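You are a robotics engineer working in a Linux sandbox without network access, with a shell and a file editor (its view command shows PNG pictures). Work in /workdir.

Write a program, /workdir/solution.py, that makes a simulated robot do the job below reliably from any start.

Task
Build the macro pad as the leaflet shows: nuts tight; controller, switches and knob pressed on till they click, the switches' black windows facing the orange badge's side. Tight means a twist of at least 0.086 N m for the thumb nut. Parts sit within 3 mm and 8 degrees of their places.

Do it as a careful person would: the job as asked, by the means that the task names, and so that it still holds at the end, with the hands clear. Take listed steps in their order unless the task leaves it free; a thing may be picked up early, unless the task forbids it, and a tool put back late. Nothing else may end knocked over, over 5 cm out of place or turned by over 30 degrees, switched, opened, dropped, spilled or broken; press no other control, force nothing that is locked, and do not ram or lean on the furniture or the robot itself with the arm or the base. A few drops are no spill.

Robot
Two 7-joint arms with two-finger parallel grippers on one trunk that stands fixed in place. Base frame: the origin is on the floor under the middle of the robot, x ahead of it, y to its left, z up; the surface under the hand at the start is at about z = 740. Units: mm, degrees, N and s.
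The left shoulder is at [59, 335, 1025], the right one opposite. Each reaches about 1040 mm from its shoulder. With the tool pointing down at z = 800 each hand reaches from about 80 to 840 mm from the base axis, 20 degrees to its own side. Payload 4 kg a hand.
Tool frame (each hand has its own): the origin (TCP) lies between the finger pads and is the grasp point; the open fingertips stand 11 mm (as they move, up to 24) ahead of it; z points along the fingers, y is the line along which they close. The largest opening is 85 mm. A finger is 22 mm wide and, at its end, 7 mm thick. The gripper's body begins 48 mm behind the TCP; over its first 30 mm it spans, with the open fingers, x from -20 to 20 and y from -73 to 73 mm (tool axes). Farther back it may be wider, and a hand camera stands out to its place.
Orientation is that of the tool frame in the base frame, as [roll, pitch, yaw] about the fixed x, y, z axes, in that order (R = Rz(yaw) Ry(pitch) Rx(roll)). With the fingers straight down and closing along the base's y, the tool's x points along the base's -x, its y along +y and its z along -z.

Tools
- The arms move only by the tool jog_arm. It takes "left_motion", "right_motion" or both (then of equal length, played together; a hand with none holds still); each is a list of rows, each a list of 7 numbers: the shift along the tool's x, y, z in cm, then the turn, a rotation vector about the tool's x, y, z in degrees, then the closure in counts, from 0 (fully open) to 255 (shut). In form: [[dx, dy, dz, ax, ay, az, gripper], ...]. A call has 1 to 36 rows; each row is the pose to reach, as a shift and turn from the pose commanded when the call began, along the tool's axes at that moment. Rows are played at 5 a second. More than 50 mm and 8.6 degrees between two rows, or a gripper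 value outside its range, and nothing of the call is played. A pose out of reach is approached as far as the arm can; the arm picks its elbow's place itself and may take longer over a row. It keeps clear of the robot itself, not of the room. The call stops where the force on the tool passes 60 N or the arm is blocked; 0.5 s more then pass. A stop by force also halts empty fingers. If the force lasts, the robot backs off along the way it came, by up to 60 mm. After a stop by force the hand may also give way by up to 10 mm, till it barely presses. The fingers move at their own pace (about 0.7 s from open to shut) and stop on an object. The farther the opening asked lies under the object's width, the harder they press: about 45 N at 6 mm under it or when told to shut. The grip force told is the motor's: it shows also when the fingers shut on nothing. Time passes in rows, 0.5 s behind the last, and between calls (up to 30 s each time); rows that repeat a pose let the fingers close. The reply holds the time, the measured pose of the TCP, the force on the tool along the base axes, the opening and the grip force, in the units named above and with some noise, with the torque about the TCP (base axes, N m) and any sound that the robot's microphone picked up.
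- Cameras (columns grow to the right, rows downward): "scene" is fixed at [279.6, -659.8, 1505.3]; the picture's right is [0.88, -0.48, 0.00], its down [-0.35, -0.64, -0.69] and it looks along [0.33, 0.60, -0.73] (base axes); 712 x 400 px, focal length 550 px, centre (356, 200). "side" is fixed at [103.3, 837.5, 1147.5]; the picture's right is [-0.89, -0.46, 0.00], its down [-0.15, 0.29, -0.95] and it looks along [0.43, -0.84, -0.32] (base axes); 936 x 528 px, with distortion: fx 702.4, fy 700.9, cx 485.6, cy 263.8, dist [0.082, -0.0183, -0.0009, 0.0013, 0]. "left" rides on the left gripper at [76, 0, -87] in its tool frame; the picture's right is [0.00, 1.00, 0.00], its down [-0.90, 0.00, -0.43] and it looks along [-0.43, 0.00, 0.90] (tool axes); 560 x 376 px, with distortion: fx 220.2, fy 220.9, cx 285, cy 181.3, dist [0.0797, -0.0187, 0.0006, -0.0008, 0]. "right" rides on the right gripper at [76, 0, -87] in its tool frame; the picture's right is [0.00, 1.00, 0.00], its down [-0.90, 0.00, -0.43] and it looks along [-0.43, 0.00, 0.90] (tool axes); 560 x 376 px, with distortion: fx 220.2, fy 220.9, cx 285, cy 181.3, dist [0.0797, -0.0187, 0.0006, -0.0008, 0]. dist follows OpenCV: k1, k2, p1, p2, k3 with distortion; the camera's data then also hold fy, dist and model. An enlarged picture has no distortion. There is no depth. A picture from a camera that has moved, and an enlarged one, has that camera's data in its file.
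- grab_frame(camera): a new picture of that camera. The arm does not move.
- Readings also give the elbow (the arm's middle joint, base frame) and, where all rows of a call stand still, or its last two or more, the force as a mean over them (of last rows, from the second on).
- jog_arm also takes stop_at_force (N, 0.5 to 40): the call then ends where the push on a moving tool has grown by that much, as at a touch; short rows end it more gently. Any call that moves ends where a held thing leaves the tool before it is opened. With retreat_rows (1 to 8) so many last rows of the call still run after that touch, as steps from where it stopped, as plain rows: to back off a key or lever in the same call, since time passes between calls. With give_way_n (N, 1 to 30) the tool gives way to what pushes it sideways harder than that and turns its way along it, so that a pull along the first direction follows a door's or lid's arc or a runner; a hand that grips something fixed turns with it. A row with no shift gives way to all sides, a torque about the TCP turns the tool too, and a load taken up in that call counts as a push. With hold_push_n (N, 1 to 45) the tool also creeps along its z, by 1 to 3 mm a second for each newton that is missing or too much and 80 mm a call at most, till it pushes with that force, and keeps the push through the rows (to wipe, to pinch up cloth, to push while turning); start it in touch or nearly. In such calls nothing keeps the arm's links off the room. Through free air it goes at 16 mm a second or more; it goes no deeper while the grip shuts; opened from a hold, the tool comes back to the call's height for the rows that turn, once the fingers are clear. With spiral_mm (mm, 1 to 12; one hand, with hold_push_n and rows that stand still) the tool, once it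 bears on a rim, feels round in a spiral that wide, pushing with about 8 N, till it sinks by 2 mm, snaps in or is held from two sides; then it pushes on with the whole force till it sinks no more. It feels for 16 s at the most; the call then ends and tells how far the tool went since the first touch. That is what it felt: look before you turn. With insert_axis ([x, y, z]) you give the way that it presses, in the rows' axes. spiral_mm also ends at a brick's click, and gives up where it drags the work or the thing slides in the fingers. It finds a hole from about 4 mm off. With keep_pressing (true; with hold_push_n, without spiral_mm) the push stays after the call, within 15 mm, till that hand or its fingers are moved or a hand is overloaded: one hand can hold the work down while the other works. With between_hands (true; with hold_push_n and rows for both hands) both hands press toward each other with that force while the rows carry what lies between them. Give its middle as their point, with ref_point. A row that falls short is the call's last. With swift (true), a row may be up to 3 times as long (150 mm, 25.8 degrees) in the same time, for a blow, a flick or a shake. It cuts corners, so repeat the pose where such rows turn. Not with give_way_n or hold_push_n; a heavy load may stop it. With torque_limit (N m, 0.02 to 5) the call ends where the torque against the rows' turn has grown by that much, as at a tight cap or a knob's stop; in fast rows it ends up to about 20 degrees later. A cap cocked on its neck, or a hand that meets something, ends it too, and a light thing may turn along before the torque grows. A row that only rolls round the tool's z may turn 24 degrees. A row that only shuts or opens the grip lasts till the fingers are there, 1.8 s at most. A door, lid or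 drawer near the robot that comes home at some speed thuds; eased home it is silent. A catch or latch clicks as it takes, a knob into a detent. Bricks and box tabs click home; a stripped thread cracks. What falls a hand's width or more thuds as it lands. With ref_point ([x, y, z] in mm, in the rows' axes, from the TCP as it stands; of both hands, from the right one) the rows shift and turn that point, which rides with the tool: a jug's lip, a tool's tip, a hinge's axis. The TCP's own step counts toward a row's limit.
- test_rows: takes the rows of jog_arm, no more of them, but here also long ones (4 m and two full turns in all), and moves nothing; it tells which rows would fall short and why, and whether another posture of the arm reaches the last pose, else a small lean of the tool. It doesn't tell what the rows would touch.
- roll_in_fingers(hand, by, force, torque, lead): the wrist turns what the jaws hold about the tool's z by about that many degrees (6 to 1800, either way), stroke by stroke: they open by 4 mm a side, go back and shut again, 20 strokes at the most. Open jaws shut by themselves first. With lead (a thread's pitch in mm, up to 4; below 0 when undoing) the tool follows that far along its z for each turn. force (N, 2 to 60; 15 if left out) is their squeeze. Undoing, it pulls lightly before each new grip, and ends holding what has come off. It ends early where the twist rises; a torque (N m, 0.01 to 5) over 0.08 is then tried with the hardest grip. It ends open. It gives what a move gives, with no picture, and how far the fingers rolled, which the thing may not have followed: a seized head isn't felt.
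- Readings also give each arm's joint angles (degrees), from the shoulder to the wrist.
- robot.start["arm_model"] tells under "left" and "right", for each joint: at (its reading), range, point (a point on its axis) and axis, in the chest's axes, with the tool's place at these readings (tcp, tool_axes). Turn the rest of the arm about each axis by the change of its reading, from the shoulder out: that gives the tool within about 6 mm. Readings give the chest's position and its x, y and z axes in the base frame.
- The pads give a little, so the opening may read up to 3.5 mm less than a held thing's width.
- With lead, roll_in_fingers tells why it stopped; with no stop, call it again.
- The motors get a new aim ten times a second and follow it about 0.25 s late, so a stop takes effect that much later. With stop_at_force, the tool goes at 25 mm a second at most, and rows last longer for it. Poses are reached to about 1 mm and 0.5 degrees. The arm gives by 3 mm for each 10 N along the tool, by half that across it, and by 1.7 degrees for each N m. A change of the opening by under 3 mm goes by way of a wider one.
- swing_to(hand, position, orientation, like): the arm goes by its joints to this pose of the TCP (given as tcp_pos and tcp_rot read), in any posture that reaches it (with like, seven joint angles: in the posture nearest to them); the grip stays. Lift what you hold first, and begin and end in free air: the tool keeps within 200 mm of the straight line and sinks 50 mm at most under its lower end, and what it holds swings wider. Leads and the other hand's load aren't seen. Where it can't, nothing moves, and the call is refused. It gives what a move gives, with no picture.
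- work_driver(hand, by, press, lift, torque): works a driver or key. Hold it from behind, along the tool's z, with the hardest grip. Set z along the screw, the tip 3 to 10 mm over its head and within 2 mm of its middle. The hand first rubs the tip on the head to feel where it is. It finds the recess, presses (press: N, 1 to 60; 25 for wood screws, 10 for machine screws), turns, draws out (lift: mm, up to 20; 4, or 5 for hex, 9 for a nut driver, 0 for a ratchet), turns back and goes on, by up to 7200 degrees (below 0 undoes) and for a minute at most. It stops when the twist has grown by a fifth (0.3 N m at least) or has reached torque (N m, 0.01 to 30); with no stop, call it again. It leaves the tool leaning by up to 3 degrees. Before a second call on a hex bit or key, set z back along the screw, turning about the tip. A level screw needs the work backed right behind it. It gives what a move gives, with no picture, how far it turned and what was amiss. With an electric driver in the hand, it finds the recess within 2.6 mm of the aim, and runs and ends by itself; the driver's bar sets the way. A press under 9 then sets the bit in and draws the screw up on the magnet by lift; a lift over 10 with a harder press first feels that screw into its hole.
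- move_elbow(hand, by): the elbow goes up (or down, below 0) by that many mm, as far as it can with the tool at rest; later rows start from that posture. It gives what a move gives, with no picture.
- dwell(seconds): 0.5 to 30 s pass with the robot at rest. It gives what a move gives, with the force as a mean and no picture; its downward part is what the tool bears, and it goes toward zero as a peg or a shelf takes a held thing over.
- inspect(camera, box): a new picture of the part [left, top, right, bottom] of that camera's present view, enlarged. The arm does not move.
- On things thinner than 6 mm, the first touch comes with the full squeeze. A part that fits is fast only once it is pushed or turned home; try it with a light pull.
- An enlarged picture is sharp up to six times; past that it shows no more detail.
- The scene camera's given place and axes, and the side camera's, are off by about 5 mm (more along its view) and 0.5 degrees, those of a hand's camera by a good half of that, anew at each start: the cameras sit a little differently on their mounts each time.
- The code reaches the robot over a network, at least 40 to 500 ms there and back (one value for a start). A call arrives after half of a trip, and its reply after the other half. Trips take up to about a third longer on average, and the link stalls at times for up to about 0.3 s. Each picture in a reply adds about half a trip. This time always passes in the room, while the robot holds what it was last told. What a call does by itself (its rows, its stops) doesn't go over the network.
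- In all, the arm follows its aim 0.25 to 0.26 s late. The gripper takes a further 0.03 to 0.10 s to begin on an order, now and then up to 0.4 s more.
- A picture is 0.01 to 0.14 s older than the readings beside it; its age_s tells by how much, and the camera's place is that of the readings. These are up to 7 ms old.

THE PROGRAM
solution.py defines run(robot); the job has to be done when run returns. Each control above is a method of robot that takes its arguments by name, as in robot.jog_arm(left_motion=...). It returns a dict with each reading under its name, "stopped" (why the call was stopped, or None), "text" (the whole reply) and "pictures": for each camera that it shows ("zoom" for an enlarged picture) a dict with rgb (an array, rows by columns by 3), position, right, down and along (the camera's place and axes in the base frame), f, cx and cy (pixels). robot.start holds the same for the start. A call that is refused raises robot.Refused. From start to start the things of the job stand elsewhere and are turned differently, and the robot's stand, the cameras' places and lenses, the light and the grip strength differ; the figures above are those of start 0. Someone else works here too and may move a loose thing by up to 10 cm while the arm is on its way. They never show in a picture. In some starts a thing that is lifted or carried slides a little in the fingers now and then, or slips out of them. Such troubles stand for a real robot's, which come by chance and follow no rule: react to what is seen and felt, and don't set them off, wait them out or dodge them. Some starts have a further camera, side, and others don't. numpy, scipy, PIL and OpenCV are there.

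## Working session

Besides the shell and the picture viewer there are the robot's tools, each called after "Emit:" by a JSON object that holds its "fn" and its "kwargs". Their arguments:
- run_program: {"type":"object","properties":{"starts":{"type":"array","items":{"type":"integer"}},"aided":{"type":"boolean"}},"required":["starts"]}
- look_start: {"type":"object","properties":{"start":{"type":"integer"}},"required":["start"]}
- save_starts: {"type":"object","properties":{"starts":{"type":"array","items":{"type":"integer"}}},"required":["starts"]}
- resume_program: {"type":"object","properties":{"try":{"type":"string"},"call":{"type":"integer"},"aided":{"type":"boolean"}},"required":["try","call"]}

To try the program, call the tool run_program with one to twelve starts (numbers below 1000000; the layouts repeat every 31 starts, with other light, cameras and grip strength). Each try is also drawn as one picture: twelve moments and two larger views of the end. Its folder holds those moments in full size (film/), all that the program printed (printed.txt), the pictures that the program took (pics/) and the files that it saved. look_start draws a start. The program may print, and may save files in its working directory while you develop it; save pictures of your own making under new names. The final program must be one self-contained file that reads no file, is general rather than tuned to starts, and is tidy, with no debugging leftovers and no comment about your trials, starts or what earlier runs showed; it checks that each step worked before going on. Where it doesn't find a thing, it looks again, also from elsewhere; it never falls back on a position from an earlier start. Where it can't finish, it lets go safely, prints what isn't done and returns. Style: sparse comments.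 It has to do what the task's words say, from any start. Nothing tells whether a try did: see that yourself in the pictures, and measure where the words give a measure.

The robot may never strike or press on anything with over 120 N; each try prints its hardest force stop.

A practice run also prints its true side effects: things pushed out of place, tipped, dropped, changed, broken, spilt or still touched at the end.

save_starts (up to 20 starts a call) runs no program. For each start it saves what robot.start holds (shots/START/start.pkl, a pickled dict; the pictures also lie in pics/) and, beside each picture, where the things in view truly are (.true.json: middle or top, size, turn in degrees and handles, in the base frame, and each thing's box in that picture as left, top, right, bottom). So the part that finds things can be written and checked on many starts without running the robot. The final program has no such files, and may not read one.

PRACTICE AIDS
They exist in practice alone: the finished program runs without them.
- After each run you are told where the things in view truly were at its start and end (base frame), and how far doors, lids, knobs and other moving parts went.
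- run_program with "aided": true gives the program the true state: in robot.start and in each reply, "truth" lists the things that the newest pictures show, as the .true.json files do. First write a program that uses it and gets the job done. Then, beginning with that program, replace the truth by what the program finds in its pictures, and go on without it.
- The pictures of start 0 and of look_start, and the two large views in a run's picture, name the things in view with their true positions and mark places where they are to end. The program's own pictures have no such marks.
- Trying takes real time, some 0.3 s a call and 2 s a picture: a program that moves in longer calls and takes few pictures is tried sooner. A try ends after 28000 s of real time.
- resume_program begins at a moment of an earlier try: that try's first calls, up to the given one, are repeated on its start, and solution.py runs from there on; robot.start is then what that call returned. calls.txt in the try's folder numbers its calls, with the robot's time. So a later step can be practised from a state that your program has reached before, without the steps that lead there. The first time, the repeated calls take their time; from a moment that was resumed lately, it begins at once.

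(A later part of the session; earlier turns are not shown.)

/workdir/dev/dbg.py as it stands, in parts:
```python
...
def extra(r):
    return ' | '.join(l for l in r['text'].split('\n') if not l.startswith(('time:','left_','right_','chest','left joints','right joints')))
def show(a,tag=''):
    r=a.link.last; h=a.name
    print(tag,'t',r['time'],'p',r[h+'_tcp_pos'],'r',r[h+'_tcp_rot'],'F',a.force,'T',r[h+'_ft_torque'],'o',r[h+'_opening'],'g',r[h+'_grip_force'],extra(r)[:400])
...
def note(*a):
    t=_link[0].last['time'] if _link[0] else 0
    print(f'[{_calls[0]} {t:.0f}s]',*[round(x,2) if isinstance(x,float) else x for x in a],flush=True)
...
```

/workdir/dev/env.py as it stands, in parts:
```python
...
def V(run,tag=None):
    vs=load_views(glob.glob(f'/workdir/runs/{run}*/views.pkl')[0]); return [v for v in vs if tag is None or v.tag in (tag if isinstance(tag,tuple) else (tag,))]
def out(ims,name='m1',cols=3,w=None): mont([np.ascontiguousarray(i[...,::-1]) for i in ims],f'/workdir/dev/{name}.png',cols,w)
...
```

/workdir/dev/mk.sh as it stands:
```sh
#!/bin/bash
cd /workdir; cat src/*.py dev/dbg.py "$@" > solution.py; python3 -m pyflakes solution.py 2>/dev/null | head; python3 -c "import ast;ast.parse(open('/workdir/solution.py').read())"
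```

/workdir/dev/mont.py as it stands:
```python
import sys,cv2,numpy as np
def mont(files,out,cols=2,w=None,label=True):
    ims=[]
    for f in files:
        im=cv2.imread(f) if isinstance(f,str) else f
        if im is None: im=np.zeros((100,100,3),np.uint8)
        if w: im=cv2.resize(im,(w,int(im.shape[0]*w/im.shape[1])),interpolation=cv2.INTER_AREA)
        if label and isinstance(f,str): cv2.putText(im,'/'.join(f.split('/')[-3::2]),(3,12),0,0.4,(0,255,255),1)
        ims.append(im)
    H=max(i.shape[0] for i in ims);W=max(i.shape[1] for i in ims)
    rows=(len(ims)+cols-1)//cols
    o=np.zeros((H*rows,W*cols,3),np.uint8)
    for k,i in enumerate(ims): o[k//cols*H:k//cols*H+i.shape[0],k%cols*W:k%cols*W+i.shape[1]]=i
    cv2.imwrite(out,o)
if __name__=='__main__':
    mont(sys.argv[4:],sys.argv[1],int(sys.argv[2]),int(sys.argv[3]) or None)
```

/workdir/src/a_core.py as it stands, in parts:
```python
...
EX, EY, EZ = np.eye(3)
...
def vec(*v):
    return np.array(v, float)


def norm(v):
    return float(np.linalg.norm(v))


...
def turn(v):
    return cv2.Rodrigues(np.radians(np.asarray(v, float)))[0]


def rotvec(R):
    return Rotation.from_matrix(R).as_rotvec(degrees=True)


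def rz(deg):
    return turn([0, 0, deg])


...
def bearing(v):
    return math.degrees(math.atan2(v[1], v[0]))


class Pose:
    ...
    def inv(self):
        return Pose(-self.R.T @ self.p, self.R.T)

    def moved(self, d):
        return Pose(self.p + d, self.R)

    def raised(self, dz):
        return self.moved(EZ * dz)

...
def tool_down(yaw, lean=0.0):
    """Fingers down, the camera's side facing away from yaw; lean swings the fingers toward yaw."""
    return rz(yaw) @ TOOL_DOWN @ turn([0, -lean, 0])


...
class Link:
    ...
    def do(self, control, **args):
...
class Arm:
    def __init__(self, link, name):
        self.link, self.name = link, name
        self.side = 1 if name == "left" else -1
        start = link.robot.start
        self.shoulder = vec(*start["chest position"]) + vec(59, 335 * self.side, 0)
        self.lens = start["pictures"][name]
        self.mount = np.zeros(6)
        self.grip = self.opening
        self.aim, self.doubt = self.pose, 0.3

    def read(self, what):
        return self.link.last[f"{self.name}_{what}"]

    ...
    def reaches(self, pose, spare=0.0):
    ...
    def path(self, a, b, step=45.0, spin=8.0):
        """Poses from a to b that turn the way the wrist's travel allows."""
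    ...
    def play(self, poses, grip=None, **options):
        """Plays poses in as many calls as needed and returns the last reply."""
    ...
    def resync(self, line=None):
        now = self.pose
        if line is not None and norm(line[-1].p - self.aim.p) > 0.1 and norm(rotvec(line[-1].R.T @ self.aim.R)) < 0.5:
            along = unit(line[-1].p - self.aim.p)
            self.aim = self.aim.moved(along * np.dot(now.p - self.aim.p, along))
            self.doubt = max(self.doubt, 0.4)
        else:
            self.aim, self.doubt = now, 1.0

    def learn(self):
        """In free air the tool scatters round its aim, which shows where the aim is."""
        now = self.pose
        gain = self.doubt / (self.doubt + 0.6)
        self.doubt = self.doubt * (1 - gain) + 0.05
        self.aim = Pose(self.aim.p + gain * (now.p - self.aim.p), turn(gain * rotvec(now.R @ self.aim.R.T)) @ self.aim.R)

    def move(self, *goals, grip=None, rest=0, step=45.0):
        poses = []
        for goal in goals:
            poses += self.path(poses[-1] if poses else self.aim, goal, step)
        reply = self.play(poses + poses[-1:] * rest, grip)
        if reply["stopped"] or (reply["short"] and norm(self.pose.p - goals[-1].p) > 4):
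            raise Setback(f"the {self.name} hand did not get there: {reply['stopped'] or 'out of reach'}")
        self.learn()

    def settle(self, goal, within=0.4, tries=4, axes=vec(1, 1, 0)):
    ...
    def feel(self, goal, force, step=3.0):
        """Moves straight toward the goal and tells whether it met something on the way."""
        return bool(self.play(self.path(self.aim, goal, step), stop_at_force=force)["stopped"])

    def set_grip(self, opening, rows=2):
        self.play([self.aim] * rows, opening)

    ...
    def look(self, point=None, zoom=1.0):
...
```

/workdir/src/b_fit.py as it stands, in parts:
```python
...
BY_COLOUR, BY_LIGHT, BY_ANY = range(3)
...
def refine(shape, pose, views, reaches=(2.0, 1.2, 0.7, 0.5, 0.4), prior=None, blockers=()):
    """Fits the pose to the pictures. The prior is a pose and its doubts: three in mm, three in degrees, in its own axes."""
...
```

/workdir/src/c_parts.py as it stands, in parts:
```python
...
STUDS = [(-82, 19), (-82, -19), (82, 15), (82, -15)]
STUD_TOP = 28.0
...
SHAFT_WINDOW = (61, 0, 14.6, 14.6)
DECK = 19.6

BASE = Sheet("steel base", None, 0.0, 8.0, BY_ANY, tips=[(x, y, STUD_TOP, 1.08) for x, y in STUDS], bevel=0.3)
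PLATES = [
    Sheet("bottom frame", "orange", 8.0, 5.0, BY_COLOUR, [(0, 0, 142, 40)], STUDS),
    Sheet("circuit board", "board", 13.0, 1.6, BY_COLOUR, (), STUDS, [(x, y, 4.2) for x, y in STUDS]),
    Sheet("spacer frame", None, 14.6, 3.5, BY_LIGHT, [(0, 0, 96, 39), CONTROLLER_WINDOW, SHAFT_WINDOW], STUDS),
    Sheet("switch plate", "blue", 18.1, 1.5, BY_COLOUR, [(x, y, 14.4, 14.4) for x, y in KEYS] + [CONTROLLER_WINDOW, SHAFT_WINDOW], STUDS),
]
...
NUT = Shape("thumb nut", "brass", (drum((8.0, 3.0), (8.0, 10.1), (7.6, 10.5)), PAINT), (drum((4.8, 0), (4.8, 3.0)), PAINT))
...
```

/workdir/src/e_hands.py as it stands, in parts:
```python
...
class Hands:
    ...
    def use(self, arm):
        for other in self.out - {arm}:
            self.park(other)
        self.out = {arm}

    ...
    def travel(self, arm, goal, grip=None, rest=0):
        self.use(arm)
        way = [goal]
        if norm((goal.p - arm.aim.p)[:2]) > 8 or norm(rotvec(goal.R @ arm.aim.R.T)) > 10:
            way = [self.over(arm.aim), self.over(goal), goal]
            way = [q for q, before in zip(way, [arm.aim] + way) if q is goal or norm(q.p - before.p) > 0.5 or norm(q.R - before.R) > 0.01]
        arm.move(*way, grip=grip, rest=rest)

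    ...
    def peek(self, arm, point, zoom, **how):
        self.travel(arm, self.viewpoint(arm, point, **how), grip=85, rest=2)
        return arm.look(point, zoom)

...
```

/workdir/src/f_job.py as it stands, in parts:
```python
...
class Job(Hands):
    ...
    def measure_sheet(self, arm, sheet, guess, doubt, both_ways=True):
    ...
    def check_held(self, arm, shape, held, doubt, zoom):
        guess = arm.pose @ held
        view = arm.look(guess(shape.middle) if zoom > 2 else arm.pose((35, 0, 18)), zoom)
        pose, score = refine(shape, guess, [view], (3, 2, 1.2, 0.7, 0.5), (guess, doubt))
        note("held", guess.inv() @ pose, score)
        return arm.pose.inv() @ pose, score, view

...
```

View /workdir/runs/011_start14/film.png

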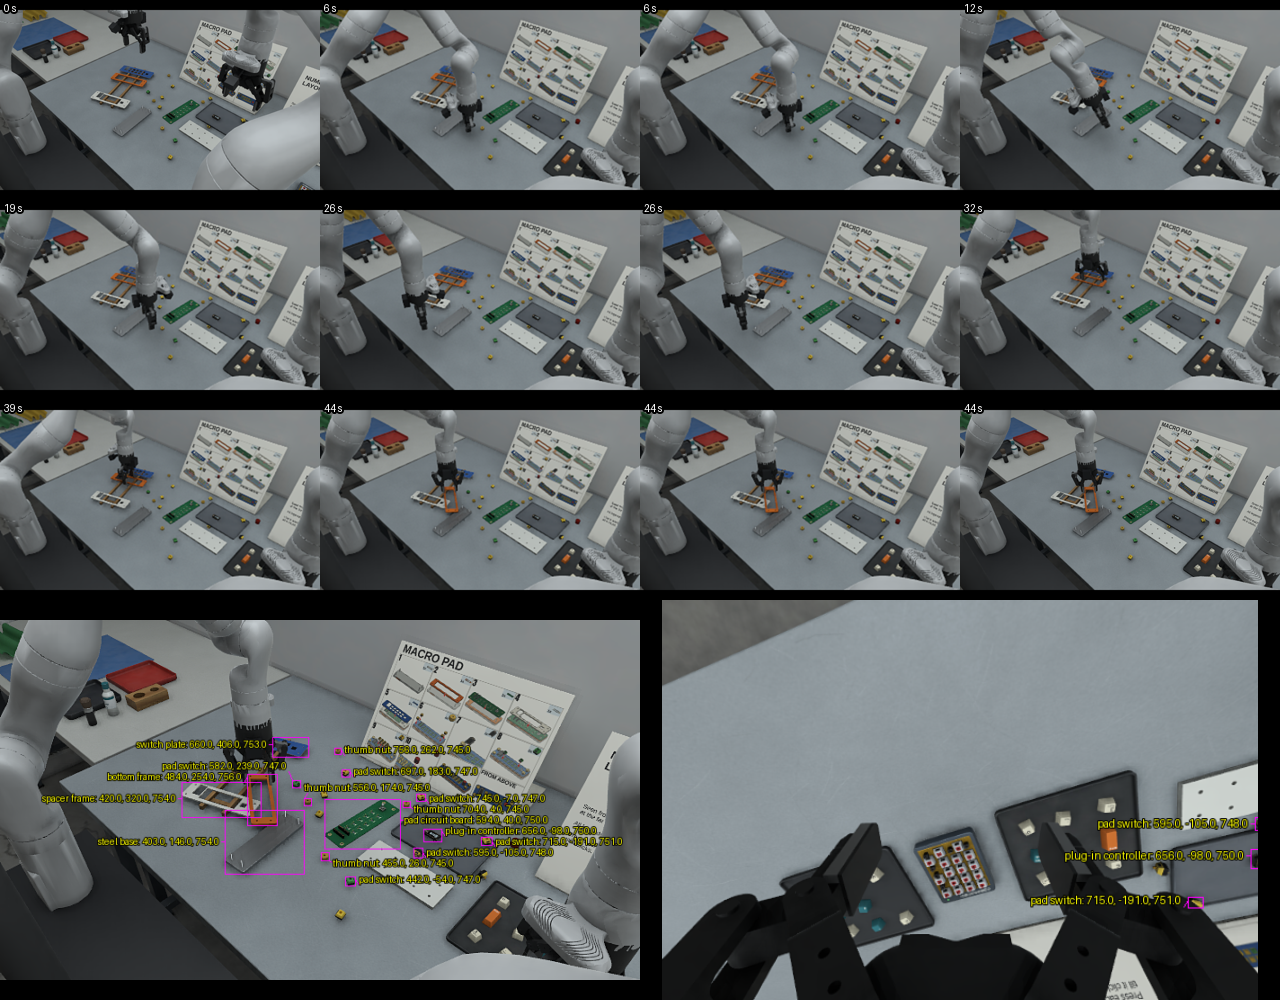

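```bash
cd /workdir; cat > dev/e2.py <<'EOF'
def run(robot):
    job=Job(robot); L,R=job.arms
    job.use(L)
    L.learn=lambda:None
    def err(tag):
        p=L.pose; note(tag,p.p-L.aim.p,rotvec(p.R@L.aim.R.T),np.array(L.read('joint angles')).round(0))
    for P,yaw in [((591,294,830),-78),((507,39,830),-132),((507,39,800),-132),((508,277,830),-78),((507,39,830),-132),((425,260,830),-78),((507,39,830),-132),((675,311,830),-78),((507,39,830),-132),((507,39,830),48),((675,311,830),102),((507,39,830),48)]:
        g=Pose(P,tool_down(yaw+180))
        if not L.reaches(g): note('no',P,yaw); continue
        L.move(g,rest=2); err(f'{P} {yaw}')
        for k in range(2): L.play([L.aim]*2); err('   ')
EOF
dev/mk.sh dev/e2.py
```

```text
(no output)
```

Emit:
{"fn": "run_program", "kwargs": {"starts": [10]}}

```text
start 10: the program ran to its end; ended at 65 s after 38 calls; force stops 0; side effects: none; picture: runs/012_start10/film.png
truly, at the start (base frame, mm): steel base middle [507.0, 39.0, 754.0], turned -132.0 degrees; bottom frame middle [592.0, 294.0, 754.0], turned -78.0 degrees; pad circuit board middle [508.0, 277.0, 762.0], turned -78.0 degrees; spacer frame middle [425.0, 260.0, 754.0], turned -78.0 degrees; switch plate middle [675.0, 311.0, 753.0], turned -78.0 degrees; thumb nut middle [630.0, 45.0, 745.0], turned 119.0 degrees; thumb nut middle [707.0, 115.0, 745.0], turned 159.0 degrees; thumb nut middle [593.0, -282.0, 745.0], turned -82.0 degrees; thumb nut middle [658.0, -38.0, 745.0], turned 100.0 degrees; plug-in controller middle [661.0, 114.0, 746.0], turned 161.0 degrees; pad switch middle [431.0, -193.0, 747.0], turned 74.0 degrees; pad switch middle [739.0, -251.0, 751.0], turned -6.0 degrees; pad switch middle [655.0, -88.0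, 749.0], turned -136.0 degrees; pad switch middle [762.0, -130.0, 748.0], turned -5.0 degrees; pad switch middle [528.0, -91.0, 747.0], turned -115.0 degrees; pad switch middle [489.0, -81.0, 747.0], turned 173.0 degrees
truly, at the end (base frame, mm): steel base middle [507.0, 39.0, 754.0], turned -132.0 degrees; bottom frame middle [592.0, 294.0, 754.0], turned -78.0 degrees; pad circuit board middle [508.0, 277.0, 762.0], turned -78.0 degrees; spacer frame middle [425.0, 260.0, 754.0], turned -78.0 degrees; switch plate middle [675.0, 311.0, 753.0], turned -78.0 degrees; thumb nut middle [630.0, 45.0, 745.0], turned 119.0 degrees; thumb nut middle [707.0, 115.0, 745.0], turned 159.0 degrees; thumb nut middle [593.0, -282.0, 745.0], turned -82.0 degrees; thumb nut middle [658.0, -38.0, 745.0], turned 100.0 degrees; plug-in controller middle [661.0, 114.0, 746.0], turned 161.0 degrees; pad switch middle [431.0, -193.0, 747.0], turned 74.0 degrees; pad switch middle [739.0, -251.0, 751.0], turned -6.0 degrees; pad switch middle [655.0, -88.0, 749.0], turned -136.0 degrees; pad switch middle [762.0, -130.0, 748.0], turned -5.0 degrees; pad switch middle [528.0, -91.0, 747.0], turned -115.0 degrees; pad switch middle [489.0, -81.0, 747.0], turned 173.0 degrees
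9. -27.  86.  26.  52.  79.]
[11 19s] (508, 277, 830) -78 [-1.1  0.9 -1. ] [-0.06 -0.22 -0.1 ] [ -5.  36. -16. 103.  14.  43.  59.]
[12 21s]     [-1.1  1.  -1. ] [-0.06 -0.22 -0.1 ] [ -5.  36. -16. 103.  14.  43.  59.]
[13 22s]     [-1.1  1.  -1. ] [-0.06 -0.22 -0.1 ] [ -5.  36. -16. 103.  14.  43.  59.]
[14 24s] (507, 39, 830) -132 [-1.4  0.2  1.3] [-0.08  0.21  0.1 ] [ 16.  47. -30.  85.  26.  56.  79.]
[15 25s]     [-1.3  0.4  1.4] [-0.15  0.13  0.1 ] [ 16.  47. -30.  85.  26.  56.  79.]
[16 27s]     [-1.4  0.4  1.3] [-0.15  0.13  0.1 ] [ 16.  47. -30.  85.  26.  56.  79.]
[17 29s] (425, 260, 830) -78 [-0.2 -0.6  2.3] [-0.22  0.06  0.1 ] [ -2.  28. -16. 118.  13.  36.  54.]
[18 30s]     [-0.1 -0.7  2.3] [-0.2  -0.04  0.  ] [ -1.  28. -16. 118.  13.  36.  54.]
[19 32s]     [ 0.  -0.7  2.4] [-0.2  -0.04  0.  ] [ -1.  28. -16. 118.  13.  36.  54.]
[20 34s] (507, 39, 830) -132 [-0.5 -0.6  1.7] [0.13 0.15 0.2 ] [ 17.  47. -29.  84.  25.  56.  79.]
[21 35s]     [-0.5 -0.6  1.7] [0.13 0.15 0.3 ] [ 17.  47. -29.  84.  25.  56.  79.]
[22 36s]     [-0.5 -0.6  1.7] [0.13 0.15 0.3 ] [ 17.  47. -29.  84.  25.  56.  79.]
[23 39s] (675, 311, 830) -78 [-0.1 -0.1  0.8] [-0.31  0.04  0.1 ] [ -6.  54. -17.  64.  15.  64.  68.]
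[24 40s]     [-0.2 -0.3  0.7] [-0.31  0.04 -0.  ] [ -6.  54. -17.  64.  15.  64.  68.]
[25 41s]     [-0.2 -0.4  0.7] [-0.31  0.04 -0.  ] [ -6.  54. -17.  64.  15.  64.  68.]
[26 44s] (507, 39, 830) -132 [-0.5 -2.5 -0.7] [0.14 0.01 0.  ] [ 17.  47. -29.  84.  26.  56.  79.]
[27 45s]     [-0.6 -2.8 -0.7] [0.14 0.01 0.1 ] [ 17.  47. -29.  84.  26.  56.  79.]
[28 46s]     [-0.6 -2.7 -0.7] [0.14 0.01 0.1 ] [ 17.  47. -29.  84.  26.  56.  79.]
[30 53s] (507, 39, 830) 48 [ 0.5 -0.6  0.7] [-0.14 -0.01  0.  ] [ 43.  43.  18.  86. -15.  53. -69.]
[31 54s]     [ 0.5 -0.6  0.6] [-0.07  0.07 -0.1 ] [ 43.  43.  18.  86. -15.  53. -69.]
[32 55s]     [ 0.5 -0.6  0.6] [-0.14 -0.01 -0.1 ] [ 43.  43.  18.  86. -15.  53. -69.]
[33 58s] (675, 311, 830) 102 [-3.1 -1.2 -0.7] [-0.04  0.2  -0.2 ] [ 16.  55.  31.  66. -27.  67. -87.]
[34 59s]     [-3.1 -1.4 -0.6] [-0.04  0.2  -0.2 ] [ 16.  55.  31.  66. -27.  67. -87.]
[35 60s]     [-3.1 -1.4 -0.7] [-0.04  0.2  -0.2 ] [ 16.  55.  31.  66. -27.  67. -87.]
[36 63s] (507, 39, 830) 48 [-1.1 -2.5  0.5] [ 0.13  0.15 -0.1 ] [ 44.  44.  18.  85. -16.  54. -69.]
[37 64s]     [-1.  -2.2  0.5] [ 0.13  0.15 -0.1 ] [ 44.  44.  18.  85. -16.  54. -69.]
[38 65s]     [-1.  -2.2  0.4] [ 0.13  0.15 -0.1 ] [ 44.  44.  18.  85. -16.  54. -69.]
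```

```bash
cd /workdir; cat runs/012_start10/printed.txt | cut -c1-200
```

```text
[2 6s] (591, 294, 830) -78 [-0.1  1.1  0.5] [-0.02  0.1   0.  ] [ -6.  44. -16.  85.  14.  53.  64.]
[3 7s]     [-0.1  1.   0.7] [-0.02  0.1  -0.1 ] [ -5.  44. -16.  85.  14.  53.  64.]
[4 8s]     [-0.1  1.   0.6] [-0.02  0.1  -0.1 ] [ -5.  44. -16.  85.  14.  53.  64.]
[5 11s] (507, 39, 830) -132 [ 1.3 -1.6  2.4] [ 0.01 -0.14 -0.  ] [ 17.  46. -28.  84.  25.  56.  80.]
[6 12s]     [ 1.3 -1.3  2.3] [ 0.01 -0.14  0.1 ] [ 17.  46. -28.  84.  25.  56.  80.]
[7 13s]     [ 1.3 -1.3  2.3] [ 0.01 -0.14  0.1 ] [ 17.  46. -28.  84.  25.  56.  80.]
[8 15s] (507, 39, 800) -132 [-0.5  1.   2.6] [ 0.01 -0.14  0.1 ] [ 17.  49. -27.  86.  26.  52.  79.]
[9 16s]     [-0.3  0.9  2.8] [ 0.01 -0.14  0.1 ] [ 17.  49. -27.  86.  26.  52.  79.]
[10 17s]     [-0.4  0.9  2.7] [ 0.01 -0.14  0.1 ] [ 17.  49. -27.  86.  26.  52.  79.]
[11 19s] (508, 277, 830) -78 [-1.1  0.9 -1. ] [-0.06 -0.22 -0.1 ] [ -5.  36. -16. 103.  14.  43.  59.]
[12 21s]     [-1.1  1.  -1. ] [-0.06 -0.22 -0.1 ] [ -5.  36. -16. 103.  14.  43.  59.]
[13 22s]     [-1.1  1.  -1. ] [-0.06 -0.22 -0.1 ] [ -5.  36. -16. 103.  14.  43.  59.]
[14 24s] (507, 39, 830) -132 [-1.4  0.2  1.3] [-0.08  0.21  0.1 ] [ 16.  47. -30.  85.  26.  56.  79.]
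[15 25s]     [-1.3  0.4  1.4] [-0.15  0.13  0.1 ] [ 16.  47. -30.  85.  26.  56.  79.]
[16 27s]     [-1.4  0.4  1.3] [-0.15  0.13  0.1 ] [ 16.  47. -30.  85.  26.  56.  79.]
[17 29s] (425, 260, 830) -78 [-0.2 -0.6  2.3] [-0.22  0.06  0.1 ] [ -2.  28. -16. 118.  13.  36.  54.]
[18 30s]     [-0.1 -0.7  2.3] [-0.2  -0.04  0.  ] [ -1.  28. -16. 118.  13.  36.  54.]
[19 32s]     [ 0.  -0.7  2.4] [-0.2  -0.04  0.  ] [ -1.  28. -16. 118.  13.  36.  54.]
[20 34s] (507, 39, 830) -132 [-0.5 -0.6  1.7] [0.13 0.15 0.2 ] [ 17.  47. -29.  84.  25.  56.  79.]
[21 35s]     [-0.5 -0.6  1.7] [0.13 0.15 0.3 ] [ 17.  47. -29.  84.  25.  56.  79.]
[22 36s]     [-0.5 -0.6  1.7] [0.13 0.15 0.3 ] [ 17.  47. -29.  84.  25.  56.  79.]
[23 39s] (675, 311, 830) -78 [-0.1 -0.1  0.8] [-0.31  0.04  0.1 ] [ -6.  54. -17.  64.  15.  64.  68.]
[24 40s]     [-0.2 -0.3  0.7] [-0.31  0.04 -0.  ] [ -6.  54. -17.  64.  15.  64.  68.]
[25 41s]     [-0.2 -0.4  0.7] [-0.31  0.04 -0.  ] [ -6.  54. -17.  64.  15.  64.  68.]
[26 44s] (507, 39, 830) -132 [-0.5 -2.5 -0.7] [0.14 0.01 0.  ] [ 17.  47. -29.  84.  26.  56.  79.]
[27 45s]     [-0.6 -2.8 -0.7] [0.14 0.01 0.1 ] [ 17.  47. -29.  84.  26.  56.  79.]
[28 46s]     [-0.6 -2.7 -0.7] [0.14 0.01 0.1 ] [ 17.  47. -29.  84.  26.  56.  79.]
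[30 53s] (507, 39, 830) 48 [ 0.5 -0.6  0.7] [-0.14 -0.01  0.  ] [ 43.  43.  18.  86. -15.  53. -69.]
[31 54s]     [ 0.5 -0.6  0.6] [-0.07  0.07 -0.1 ] [ 43.  43.  18.  86. -15.  53. -69.]
[32 55s]     [ 0.5 -0.6  0.6] [-0.14 -0.01 -0.1 ] [ 43.  43.  18.  86. -15.  53. -69.]
[33 58s] (675, 311, 830) 102 [-3.1 -1.2 -0.7] [-0.04  0.2  -0.2 ] [ 16.  55.  31.  66. -27.  67. -87.]
[34 59s]     [-3.1 -1.4 -0.6] [-0.04  0.2  -0.2 ] [ 16.  55.  31.  66. -27.  67. -87.]
[35 60s]     [-3.1 -1.4 -0.7] [-0.04  0.2  -0.2 ] [ 16.  55.  31.  66. -27.  67. -87.]
[36 63s] (507, 39, 830) 48 [-1.1 -2.5  0.5] [ 0.13  0.15 -0.1 ] [ 44.  44.  18.  85. -16.  54. -69.]
[37 64s]     [-1.  -2.2  0.5] [ 0.13  0.15 -0.1 ] [ 44.  44.  18.  85. -16.  54. -69.]
[38 65s]     [-1.  -2.2  0.4] [ 0.13  0.15 -0.1 ] [ 44.  44.  18.  85. -16.  54. -69.]
```

```bash
cd /workdir; cat > dev/e2.py <<'EOF'
def run(robot):
    job=Job(robot); L,R=job.arms
    job.use(L)
    L.learn=lambda:None
    rng=np.random.default_rng(1); E={}
    def err(tag):
        p=L.pose; e=np.r_[p.p-L.aim.p,rotvec(p.R@L.aim.R.T)]; E.setdefault(tag,[]).append(e); note(tag,e)
    for k in range(12):
        g=Pose((rng.uniform(420,640),rng.uniform(0,100)+220*(k%2),850),tool_down(rng.uniform(20,110)))
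        if k%4<2:
            L.move(g,rest=1); err('abrupt')
        else:
            ps=L.path(L.aim,g); a=ps[-2]
            ps=ps[:-1]+[Pose(a.p+(g.p-a.p)*t,turn(t*rotvec(g.R@a.R.T))@a.R) for t in (.55,.82,.94,1)]
            L.play(ps); err('eased')
        L.move(L.aim.raised(-20),step=10); err('down20 by 10')
        L.move(L.aim.raised(-8),step=2.5); err('down8 by 2')
        L.feel(L.aim.raised(-8),5,2.5); err('feel8')
        L.move(L.aim.moved(vec(2,0,0))); err('side2')
        L.play([L.aim.raised(3),L.aim]); err('bob3')
        L.play([L.aim.moved(vec(*d)) for d in [(2,2,0),(-1.5,-1.5,0),(1,1,0),(0,0,0)]]); err('wag')
        L.move(L.aim.raised(-3),step=1); err('down3 by 1')
    for t,e in E.items(): print(t.ljust(14),np.mean(e,0),np.std(e,0))
EOF
dev/mk.sh dev/e2.py
```

```text
(no output)
```

Emit:
{"fn": "run_program", "kwargs": {"starts": [10,0]}}

```text
start 10: the program ran to its end; ended at 141 s after 97 calls; force stops 0; side effects: none; picture: runs/013_start10/film.png
truly, at the start (base frame, mm): steel base middle [507.0, 39.0, 754.0], turned -132.0 degrees; bottom frame middle [592.0, 294.0, 754.0], turned -78.0 degrees; pad circuit board middle [508.0, 277.0, 762.0], turned -78.0 degrees; spacer frame middle [425.0, 260.0, 754.0], turned -78.0 degrees; switch plate middle [675.0, 311.0, 753.0], turned -78.0 degrees; thumb nut middle [630.0, 45.0, 745.0], turned 119.0 degrees; thumb nut middle [707.0, 115.0, 745.0], turned 159.0 degrees; thumb nut middle [593.0, -282.0, 745.0], turned -82.0 degrees; thumb nut middle [658.0, -38.0, 745.0], turned 100.0 degrees; plug-in controller middle [661.0, 114.0, 746.0], turned 161.0 degrees; pad switch middle [431.0, -193.0, 747.0], turned 74.0 degrees; pad switch middle [739.0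, -251.0, 751.0], turned -6.0 degrees; pad switch middle [655.0, -88.0, 749.0], turned -136.0 degrees; pad switch middle [762.0, -130.0, 748.0], turned -5.0 degrees; pad switch middle [528.0, -91.0, 747.0], turned -115.0 degrees; pad switch middle [489.0, -81.0, 747.0], turned 173.0 degrees
truly, at the end (base frame, mm): steel base middle [507.0, 39.0, 754.0], turned -132.0 degrees; bottom frame middle [592.0, 294.0, 754.0], turned -78.0 degrees; pad circuit board middle [508.0, 277.0, 762.0], turned -78.0 degrees; spacer frame middle [425.0, 260.0, 754.0], turned -78.0 degrees; switch plate middle [675.0, 311.0, 753.0], turned -78.0 degrees; thumb nut middle [630.0, 45.0, 745.0], turned 119.0 degrees; thumb nut middle [707.0, 115.0, 745.0], turned 159.0 degrees; thumb nut middle [593.0, -282.0, 745.0], turned -82.0 degrees; thumb nut middle [658.0, -38.0, 745.0], turned 100.0 degrees; plug-in controller middle [661.0, 114.0, 746.0], turned 161.0 degrees; pad switch middle [431.0, -193.0, 747.0], turned 74.0 degrees; pad switch middle [739.0, -251.0, 751.0], turned -6.0 degrees; pad switch middle [655.0, -88.0, 749.0], turned -136.0 degrees; pad switch middle [762.0, -130.0, 748.0], turned -5.0 degrees; pad switch middle [528.0, -91.0, 747.0], turned -115.0 degrees; pad switch middle [489.0, -81.0, 747.0], turned 173.0 degrees
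0.19 -0.01]
[67 98s] down20 by 10 [-0.36  0.72  0.5   0.07  0.19  0.09]
[68 99s] down8 by 2 [0.04 0.12 0.1  0.04 0.09 0.09]
[69 101s] feel8 [-0.66  0.22 -1.1   0.07  0.19  0.09]
[70 102s] side2 [ 0.44  0.32 -0.4   0.04  0.09  0.09]
[71 103s] bob3 [ 0.54 -0.18 -0.5   0.04  0.09  0.09]
[72 104s] wag [ 0.84  0.32  0.3   0.04  0.09 -0.01]
[73 106s] down3 by 1 [-0.16 -0.58  0.4   0.04  0.09 -0.01]
[74 108s] abrupt [-2.62 -0.17 -1.2  -0.13 -0.25  0.11]
[75 109s] down20 by 10 [-0.72 -0.97 -0.4  -0.    0.   -0.09]
[76 111s] down8 by 2 [-0.52 -0.17  0.6  -0.1  -0.03  0.01]
[77 112s] feel8 [-0.82  0.13  1.1  -0.    0.    0.01]
[78 113s] side2 [-0.72  0.13  0.4  -0.1  -0.03  0.01]
[79 114s] bob3 [-0.72  0.13  0.2  -0.1  -0.03  0.01]
[80 116s] wag [-0.92 -0.17 -0.3  -0.1  -0.03  0.01]
[81 117s] down3 by 1 [-0.72 -0.37  0.4  -0.1  -0.03  0.01]
[82 120s] eased [ 1.16  0.51  2.8  -0.07  0.12 -0.11]
[83 121s] down20 by 10 [ 0.76 -0.29  0.6  -0.07  0.12 -0.11]
[84 122s] down8 by 2 [ 1.36 -0.29  0.8  -0.07  0.12 -0.11]
[85 124s] feel8 [ 0.76  0.11  0.   -0.07  0.12 -0.11]
[86 125s] side2 [-0.04  0.31 -0.5  -0.07  0.12 -0.11]
[87 126s] bob3 [-0.14  0.11  0.5  -0.07  0.12 -0.11]
[88 128s] wag [-0.74 -0.19  1.3  -0.07  0.12 -0.11]
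[89 129s] down3 by 1 [-0.84 -0.19  1.   -0.07  0.12 -0.11]
[90 132s] eased [ 0.83  0.1   0.4  -0.02  0.1  -0.16]
[91 133s] down20 by 10 [ 0.03 -0.6  -0.2  -0.02  0.1  -0.26]
[92 134s] down8 by 2 [ 0.23 -1.6   0.7  -0.02  0.1  -0.26]
[93 136s] feel8 [ 0.13 -0.6  -0.2  -0.02  0.1  -0.26]
[94 137s] side2 [ 0.93 -1.    0.6  -0.02  0.1  -0.26]
[95 138s] bob3 [ 0.83 -0.    0.2  -0.02  0.1  -0.26]
[96 140s] wag [-0.17 -0.2  -0.1  -0.02  0.1  -0.26]
[97 141s] down3 by 1 [-0.27 -0.3   0.9  -0.02  0.1  -0.26]
abrupt         [-0.98 -0.09  0.33 -0.03 -0.02  0.01] [1.21 0.94 1.68 0.12 0.17 0.08]
down20 by 10   [-0.28 -0.24 -0.09  0.01  0.06 -0.1 ] [0.52 0.94 1.06 0.09 0.07 0.16]
down8 by 2     [-0.1  -0.32  0.13  0.02  0.03 -0.09] [0.58 0.54 0.62 0.11 0.07 0.16]
feel8          [-0.19 -0.46 -0.05  0.02  0.03 -0.09] [0.65 0.55 0.55 0.11 0.1  0.16]
side2          [ 0.05 -0.34  0.38 -0.    0.02 -0.09] [0.56 0.51 0.47 0.1  0.09 0.16]
bob3           [ 0.02 -0.16  0.57 -0.01  0.02 -0.09] [0.62 0.32 0.75 0.1  0.07 0.16]
wag            [ 0.01 -0.25  0.42 -0.01  0.01 -0.1 ] [0.52 0.4  0.54 0.11 0.09 0.15]
down3 by 1     [ 0.1  -0.37  0.24  0.01  0.04 -0.1 ] [0.78 0.4  0.55 0.1  0.09 0.15]
eased          [ 0.58  0.07  0.28  0.03  0.01 -0.14] [0.59 0.6  1.51 0.12 0.07 0.16]

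start 0: the program ran to its end; ended at 158 s after 97 calls; force stops 0; side effects: none; picture: runs/013_start0/film.png
truly, at the start (base frame, mm): steel base middle [543.0, 10.0, 754.0], turned -90.0 degrees; bottom frame middle [635.0, 303.0, 754.0], turned -78.0 degrees; pad circuit board middle [552.0, 285.0, 762.0], turned -78.0 degrees; spacer frame middle [469.0, 267.0, 754.0], turned -78.0 degrees; switch plate middle [718.0, 320.0, 753.0], turned -78.0 degrees; thumb nut middle [451.0, 21.0, 745.0], turned 120.0 degrees; thumb nut middle [390.0, -246.0, 745.0], turned 106.0 degrees; thumb nut middle [669.0, -313.0, 750.0], turned -146.0 degrees; thumb nut middle [344.0, -45.0, 745.0], turned 126.0 degrees; plug-in controller middle [626.0, -178.0, 750.0], turned 85.0 degrees; pad switch middle [630.0, -39.0, 747.0], turned -107.0 degrees; pad switch middle [640.0, 101.0, 747.0], turned -43.0 degrees; pad switch middle [706.0, -302.0, 751.0], turned 165.0 degrees; pad switch middle [537.0, -279.0, 755.0], turned 64.0 degrees; pad switch middle [476.0, -29.0, 747.0], turned 90.0 degrees; pad switch middle [670.0, -357.0, 747.0], turned 162.0 degrees
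truly, at the end (base frame, mm): steel base middle [543.0, 10.0, 754.0], turned -90.0 degrees; bottom frame middle [635.0, 303.0, 754.0], turned -78.0 degrees; pad circuit board middle [552.0, 285.0, 762.0], turned -78.0 degrees; spacer frame middle [469.0, 267.0, 754.0], turned -78.0 degrees; switch plate middle [718.0, 320.0, 753.0], turned -78.0 degrees; thumb nut middle [451.0, 21.0, 745.0], turned 120.0 degrees; thumb nut middle [390.0, -246.0, 745.0], turned 106.0 degrees; thumb nut middle [669.0, -313.0, 750.0], turned -146.0 degrees; thumb nut middle [344.0, -45.0, 745.0], turned 126.0 degrees; plug-in controller middle [626.0, -178.0, 750.0], turned 85.0 degrees; pad switch middle [630.0, -39.0, 747.0], turned -107.0 degrees; pad switch middle [640.0, 101.0, 747.0], turned -43.0 degrees; pad switch middle [706.0, -302.0, 751.0], turned 165.0 degrees; pad switch middle [537.0, -279.0, 755.0], turned 64.0 degrees; pad switch middle [476.0, -29.0, 747.0], turned 90.0 degrees; pad switch middle [670.0, -357.0, 747.0], turned 162.0 degrees
15  0.09]
[67 109s] down20 by 10 [ 1.44  0.92 -0.7   0.13  0.06  0.19]
[68 111s] down8 by 2 [ 1.54 -0.08 -0.2   0.13  0.06  0.19]
[69 112s] feel8 [ 0.74 -0.18  0.5   0.13  0.06  0.19]
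[70 114s] side2 [0.34 0.22 0.7  0.13 0.06 0.19]
[71 115s] bob3 [ 0.94  0.02 -0.3   0.13  0.06  0.19]
[72 117s] wag [-0.16  0.12 -0.5   0.13  0.06  0.19]
[73 118s] down3 by 1 [-0.26 -0.58 -0.4   0.17  0.15  0.19]
[74 120s] abrupt [-0.92 -1.07 -0.5  -0.16 -0.15 -0.09]
[75 122s] down20 by 10 [-0.72 -0.97 -0.9  -0.1  -0.03 -0.09]
[76 124s] down8 by 2 [ 0.58  0.23 -0.1  -0.1  -0.03 -0.09]
[77 125s] feel8 [ 0.48  0.23  0.6  -0.1  -0.03 -0.09]
[78 126s] side2 [-0.02 -0.47 -0.4  -0.07 -0.13 -0.09]
[79 128s] bob3 [ 0.48  0.53  0.4  -0.07 -0.13 -0.09]
[80 129s] wag [ 0.18 -0.07 -0.2  -0.07 -0.13 -0.09]
[81 131s] down3 by 1 [ 0.48  0.03 -0.3  -0.1  -0.03 -0.09]
[82 134s] eased [-0.44  0.11 -1.2   0.07 -0.12 -0.01]
[83 135s] down20 by 10 [-0.14  0.81 -1.1   0.07 -0.12 -0.01]
[84 137s] down8 by 2 [-0.34  1.01 -0.8   0.1  -0.02 -0.01]
[85 139s] feel8 [ 0.36  0.91 -0.4   0.07 -0.12 -0.01]
[86 140s] side2 [ 0.16 -0.39  0.    0.07 -0.12  0.09]
[87 141s] bob3 [ 0.86  0.41  0.4   0.07 -0.12  0.09]
[88 143s] wag [ 0.66 -0.09  0.2   0.07 -0.12  0.09]
[89 144s] down3 by 1 [-0.34  0.11 -0.5   0.07 -0.12 -0.01]
[90 147s] eased [ 0.23  0.4   0.5  -0.17 -0.14 -0.16]
[91 148s] down20 by 10 [ 0.23 -0.1   0.5  -0.17 -0.14 -0.16]
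[92 150s] down8 by 2 [ 0.03  0.2  -0.4  -0.17 -0.14 -0.16]
[93 152s] feel8 [ 0.43 -0.1   0.2  -0.17 -0.14 -0.16]
[94 153s] side2 [ 1.03  0.9   0.1  -0.17 -0.14 -0.16]
[95 154s] bob3 [ 0.13 -0.2  -1.   -0.17 -0.14 -0.16]
[96 156s] wag [ 0.83 -0.   -0.4  -0.17 -0.14 -0.16]
[97 158s] down3 by 1 [ 0.43 -0.2  -0.2  -0.17 -0.14 -0.16]
abrupt         [-0.32  0.06 -0.27 -0.01  0.02 -0.02] [1.   0.68 0.44 0.12 0.17 0.09]
down20 by 10   [ 0.07  0.09 -0.23  0.03  0.01 -0.03] [0.53 0.58 0.55 0.14 0.13 0.13]
down8 by 2     [ 0.08  0.21 -0.48  0.04  0.02 -0.04] [0.57 0.34 0.27 0.15 0.13 0.12]
feel8          [ 0.25  0.08 -0.09  0.03 -0.01 -0.03] [0.48 0.36 0.44 0.14 0.11 0.13]
side2          [ 0.17 -0.08 -0.27  0.02 -0.03 -0.03] [0.47 0.58 0.57 0.14 0.11 0.13]
bob3           [ 0.4   0.04 -0.12  0.01 -0.03 -0.03] [0.5  0.47 0.54 0.13 0.11 0.13]
wag            [ 0.32  0.02 -0.22  0.02 -0.02 -0.03] [0.44 0.43 0.23 0.13 0.11 0.13]
down3 by 1     [ 0.15 -0.08 -0.12  0.03 -0.   -0.04] [0.38 0.35 0.42 0.14 0.11 0.13]
eased          [-0.24 -0.47  0.03  0.04 -0.05 -0.04] [0.24 0.59 0.72 0.17 0.08 0.09]
```

```bash
cd /workdir
python3 - <<'EOF'
s=open('/workdir/src/c_parts.py').read()
s=s.replace('DECK = 19.6','DECK = 21.6').replace('None, 0.0, 8.0, BY_ANY','None, 0.0, 10.0, BY_ANY').replace('"orange", 8.0','"orange", 10.0').replace('"board", 13.0','"board", 15.0').replace('None, 14.6, 3.5','None, 16.6, 3.5').replace('"blue", 18.1','"blue", 20.1')
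open('/workdir/src/c_parts.py','w').write(s)
s=open('/workdir/src/a_core.py').read()
s=s.replace("self.aim, self.doubt = self.pose, 0.3","self.aim, self.doubt = self.pose, 0.1")
s=s.replace('''            self.doubt = max(self.doubt, 0.4)
        else:
            self.aim, self.doubt = now, 1.0

    def learn(self):
        """In free air the tool scatters round its aim, which shows where the aim is."""
        now = self.pose
        gain = self.doubt / (self.doubt + 0.6)
        self.doubt = self.doubt * (1 - gain) + 0.05
        self.aim = Pose(self.aim.p + gain * (now.p - self.aim.p), turn(gain * rotvec(now.R @ self.aim.R.T)) @ self.aim.R)
''','''            self.doubt += 0.05
        else:
            self.aim, self.doubt = now, 0.5

    def learn(self, distance):
        """In free air the tool scatters round its aim, the more after a long move; this shows where the aim is."""
        now = self.pose
        self.doubt += 0.004 + (distance / 1200) ** 2
        gain = self.doubt / (self.doubt + 0.45 + min(distance / 40, 3))
        self.doubt *= 1 - gain
        self.aim = Pose(self.aim.p + gain * (now.p - self.aim.p), turn(max(gain, 0.06) * rotvec(now.R @ self.aim.R.T)) @ self.aim.R)
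''')
s=s.replace('''        poses = []
        for goal in goals:''','''        poses, begin = [], self.aim.p
        for goal in goals:''').replace("norm(self.pose.p - goals[-1].p) > 4)","norm(self.pose.p - goals[-1].p) > 6)").replace("        self.learn()\n","        self.learn(norm(self.aim.p - begin))\n")
open('/workdir/src/a_core.py','w').write(s)
EOF
cat >> dev/dbg.py <<'EOF'

def revive(robot,start):
    d=pickle.load(open(f'/workdir/shots/{start%31}/start.pkl','rb'))
    robot.start={**d,**robot.start,'pictures':d['pictures']}
EOF
cat > dev/e3.py <<'EOF'
def setup(robot):
    revive(robot,0)
    job=Job(robot); L,R=job.arms
    L.mount=vec(-0.64,1.44,4.58,-0.16,-0.15,0); R.mount=vec(2.25,-0.33,-2.01,-0.37,0,-0.04); job.table=739.8
    job.out=set()
    job.pad=Pose((543.38,9.86,739.8),rz(-89.8))
    return job,L,R
def find(job,arm,shape,guess,yaw,doubt=(9,9,.3,.2,.2,20)):
    v=job.peek(arm,guess(shape.middle),5,yaws=[yaw],slant=27,depth=62)
    p,s=refine(shape,guess,[v],(3,2,1.2,.7,.5,.4),(guess,doubt)); note(shape.name,p,s); return p
def pick(job,arm,shape,pose,yaw,tipz,width,squeeze=7):
    tool=Pose(pose((0,0,tipz+24)),tool_down(yaw))
    job.travel(arm,tool.raised(18),grip=width+10)
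    arm.move(tool.raised(6),step=6)
    met=arm.feel(tool,4); note('pick off',arm.pose.p-tool.p,met)
    arm.set_grip(width-squeeze,3); show(arm,'grip')
    held=arm.pose.inv()@pose; held.p[1]=0
    arm.move(arm.aim.raised(15),step=8)
    return held
def nut(job,arm,P,stud,lead,steps):
    yaw=bearing(vec(*P)-arm.shoulder)+arm.side*60
    pose=find(job,arm,NUT,Pose(P),yaw,(9,9,.3,.2,.2,.1))
    held=pick(job,arm,NUT,pose,yaw,5.5,16)
    top=job.pad((*stud,STUD_TOP))
    R=tool_down(bearing(top-arm.shoulder)+arm.side*150)
    job.travel(arm,Pose(top+EZ*12-R@held.p,R),rest=1)
    held,s,v=job.check_held(arm,NUT,held,(1,1,1,2,2,.1),4); note('held',held.p)
    goal=Pose(top-R@held.p,R)
    arm.move(goal.raised(2),step=4)
    note('above',job.pad.inv()((arm.pose@held).p)-vec(*stud,0))
    met=arm.feel(goal.raised(-6),3,1.5); show(arm,'felt')
    note('at',met,job.pad.inv()((arm.pose@held).p)-vec(*stud,0))
    arm.look(top,4)
    for by in steps:
        r=job.link.do('roll_in_fingers',hand=arm.name,by=by,force=15,lead=lead,torque=0.12); show(arm,'rolled'); note(extra(r))
        arm.resync(); arm.grip=arm.opening
        note('tool says',job.pad.inv()((arm.pose@held).p)-vec(*stud,0))
        g=Pose((*top[:2],(arm.pose@held).p[2]))
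        v=arm.look(g(NUT.middle),4)
        p,s=refine(NUT,g,[v],(3,2,1.2,.7,.5,.4),(g,(.3,.3,5,2,2,.1))); note('seen',job.pad.inv()(p.p)-vec(*stud,0),p.tilt,s)
    arm.move(arm.aim.raised(40))
def run(robot):
    job,L,R=setup(robot)
    job.pad,s=job.measure_sheet(R,PLATES[3],job.pad.raised(20.1),(2,2,3,3,3,2),False)
    job.pad=Pose((543.38,9.86,739.8),rz(-89.8))
    nut(job,R,(451,21,739.8),STUDS[1],0.7,[360,720,1080,1800])
    job.measure_sheet(R,PLATES[3],job.pad.raised(20.1),(2,2,3,3,3,2),False)
EOF
dev/mk.sh dev/e3.py; tail -2 runs/011_start0/calls.txt
```

```text
109 195.3 s jog_arm
110 198.5 s jog_arm
```

Emit:
{"fn": "resume_program", "kwargs": {"try": "011_start0", "call": 110}}

```text
start 0: the program ran to its end; ended at 406 s after 29 calls; force stops 0; side effects: none; picture: runs/014_start0/film.png
truly, at the start (base frame, mm): steel base middle [543.0, 10.0, 754.0], turned -90.0 degrees; bottom frame middle [635.0, 303.0, 754.0], turned -78.0 degrees; pad circuit board middle [552.0, 285.0, 762.0], turned -78.0 degrees; spacer frame middle [469.0, 267.0, 754.0], turned -78.0 degrees; switch plate middle [718.0, 320.0, 753.0], turned -78.0 degrees; thumb nut middle [451.0, 21.0, 745.0], turned 120.0 degrees; thumb nut middle [390.0, -246.0, 745.0], turned 106.0 degrees; thumb nut middle [669.0, -313.0, 750.0], turned -146.0 degrees; thumb nut middle [344.0, -45.0, 745.0], turned 126.0 degrees; plug-in controller middle [626.0, -178.0, 750.0], turned 85.0 degrees; pad switch middle [630.0, -39.0, 747.0], turned -107.0 degrees; pad switch middle [640.0, 101.0, 747.0], turned -43.0 degrees; pad switch middle [706.0, -302.0, 751.0], turned 165.0 degrees; pad switch middle [537.0, -279.0, 755.0], turned 64.0 degrees; pad switch middle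 [476.0, -29.0, 747.0], turned 90.0 degrees; pad switch middle [670.0, -357.0, 747.0], turned 162.0 degrees
truly, at the end (base frame, mm): steel base middle [542.0, 10.0, 754.0], turned -89.0 degrees; bottom frame middle [542.0, 11.0, 752.0], turned -90.0 degrees; pad circuit board middle [543.0, 10.0, 765.0], turned -89.0 degrees; spacer frame middle [543.0, 10.0, 758.0], turned -89.0 degrees; switch plate middle [543.0, 10.0, 761.0], turned -89.0 degrees; thumb nut middle [523.0, 92.0, 767.0], turned 4.0 degrees; thumb nut middle [390.0, -246.0, 745.0], turned 106.0 degrees; thumb nut middle [669.0, -313.0, 750.0], turned -146.0 degrees; thumb nut middle [344.0, -45.0, 745.0], turned 126.0 degrees; plug-in controller middle [626.0, -178.0, 750.0], turned 85.0 degrees; pad switch middle [630.0, -39.0, 747.0], turned -107.0 degrees; pad switch middle [640.0, 101.0, 747.0], turned -43.0 degrees; pad switch middle [706.0, -302.0, 751.0], turned 165.0 degrees; pad switch middle [537.0, -279.0, 755.0], turned 64.0 degrees; pad switch middle [476.0, -29.0, 747.0], turned 90.0 degrees; pad switch middle [670.0, -357.0, 747.0], turned 162.0 degrees
[4 200s] switch plate <[543.18   9.52 760.23] tilt 0.1 yaw -90.0> 0.89
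[6 203s] thumb nut <[451.11  21.39 739.79] tilt 0.0 yaw 0.0> 0.72
[9 208s] pick off [ 0.99  0.11 -0.99] False
grip t 210.1 p [452.1, 21.6, 768.5] r [-179.9, -0.1, 162.2] F [ 0.06 -0.03  0.19] T [-0.01, 0.02, 0.04] o 15.5 g 27.9 
[13 215s] held <[ 0.3  -0.25 -0.08] tilt 0.3 yaw 0.0> 0.75
[13 215s] held [ 0.47 -0.14 28.79]
[14 218s] above [ 0.61 -0.12 29.21]
felt t 219.8 p [523.7, 90.9, 794.0] r [179.9, 0.0, 72.5] F [0.6 0.  0.1] T [0.03, 0.02, 0.02] o 15.5 g 28.6 stopped in row 6 (right hand): the force on the tool changed by as much as was asked; the commanded pose now lies on the row's line, as far along as the tool got
[15 220s] at True [ 0.42 -0.34 25.41]
rolled t 242.2 p [524.0, 92.5, 793.2] r [-179.8, 0.1, -107.6] F [0.16 0.14 0.11] T [-0.02, 0.0, -0.04] o 24.3 g 0.0 fingers rolled: 360.0 | strokes: 3
[17 242s] fingers rolled: 360.0 | strokes: 3
[17 242s] tool says [-0.23  0.01 24.61]
[18 242s] seen [-0.05 -0.09 25.56] 0.25 0.63
rolled t 300.0 p [524.0, 91.9, 791.9] r [-179.6, -0.4, -107.7] F [-0.02 -0.03 -0.11] T [-0.02, 0.0, 0.02] o 24.3 g 0.0 fingers rolled: 720.0 | strokes: 5
[19 300s] fingers rolled: 720.0 | strokes: 5
[19 300s] tool says [ 0.64  0.03 23.31]
[20 300s] seen [-0.02  0.01 24.11] 0.08 0.63
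rolled t 370.6 p [522.8, 91.9, 790.1] r [179.7, -0.4, -138.2] F [-0.11 -0.01  0.08] T [-0.03, -0.03, 0.02] o 24.3 g 0.1 fingers rolled: 930.0 | strokes: 6
[21 371s] fingers rolled: 930.0 | strokes: 6
[21 371s] tool says [ 0.33 -1.8  21.51]
[22 371s] seen [-0.12 -0.13 21.66] 0.29 0.25
rolled t 397.8 p [523.0, 92.0, 790.1] r [179.2, 0.2, -72.0] F [-0.02  0.26  0.17] T [0.0, -0.02, 0.04] o 24.3 g 0.0 fingers rolled: 143.0 | strokes: 3 | stopped: the twist at the wrist rose to the torque asked for
[23 398s] fingers rolled: 143.0 | strokes: 3 | stopped: the twist at the wrist rose to the torque asked for
[23 398s] tool says [ 0.22 -1.23 21.51]
[24 398s] seen [-0.01  0.01 23.5 ] 0.04 0.19
[29 405s] switch plate <[542.69  10.5  759.77] tilt 1.1 yaw -89.6> 0.75
```

```bash
cd /workdir/dev; cat > t.py <<'EOF'
exec(open('env.py').read())
vs=V('014')
out([v.rgb for v in vs[2:]],cols=3,w=500)
EOF
python3 t.py; cat ../runs/014_start0/calls.txt | tail -30 | tr '\n' ';'
```

```text
110 192.8 s jog_arm;111 196.7 s jog_arm;112 197.1 s inspect;113 199.9 s jog_arm;114 200.4 s inspect;115 203.2 s jog_arm;116 203.6 s inspect;117 205.6 s jog_arm;118 206.9 s jog_arm;119 208.4 s jog_arm;120 210.1 s jog_arm;121 211.4 s jog_arm;122 215.3 s jog_arm;123 215.7 s inspect;124 217.6 s jog_arm;125 219.8 s jog_arm;126 220.2 s inspect;127 242.2 s roll_in_fingers;128 242.6 s inspect;129 300.0 s roll_in_fingers;130 300.4 s inspect;131 370.6 s roll_in_fingers;132 371.0 s inspect;133 397.8 s roll_in_fingers;134 398.2 s inspect;135 399.7 s jog_arm;136 401.7 s jog_arm;137 402.1 s inspect;138 404.8 s jog_arm;139 405.2 s inspect;
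```

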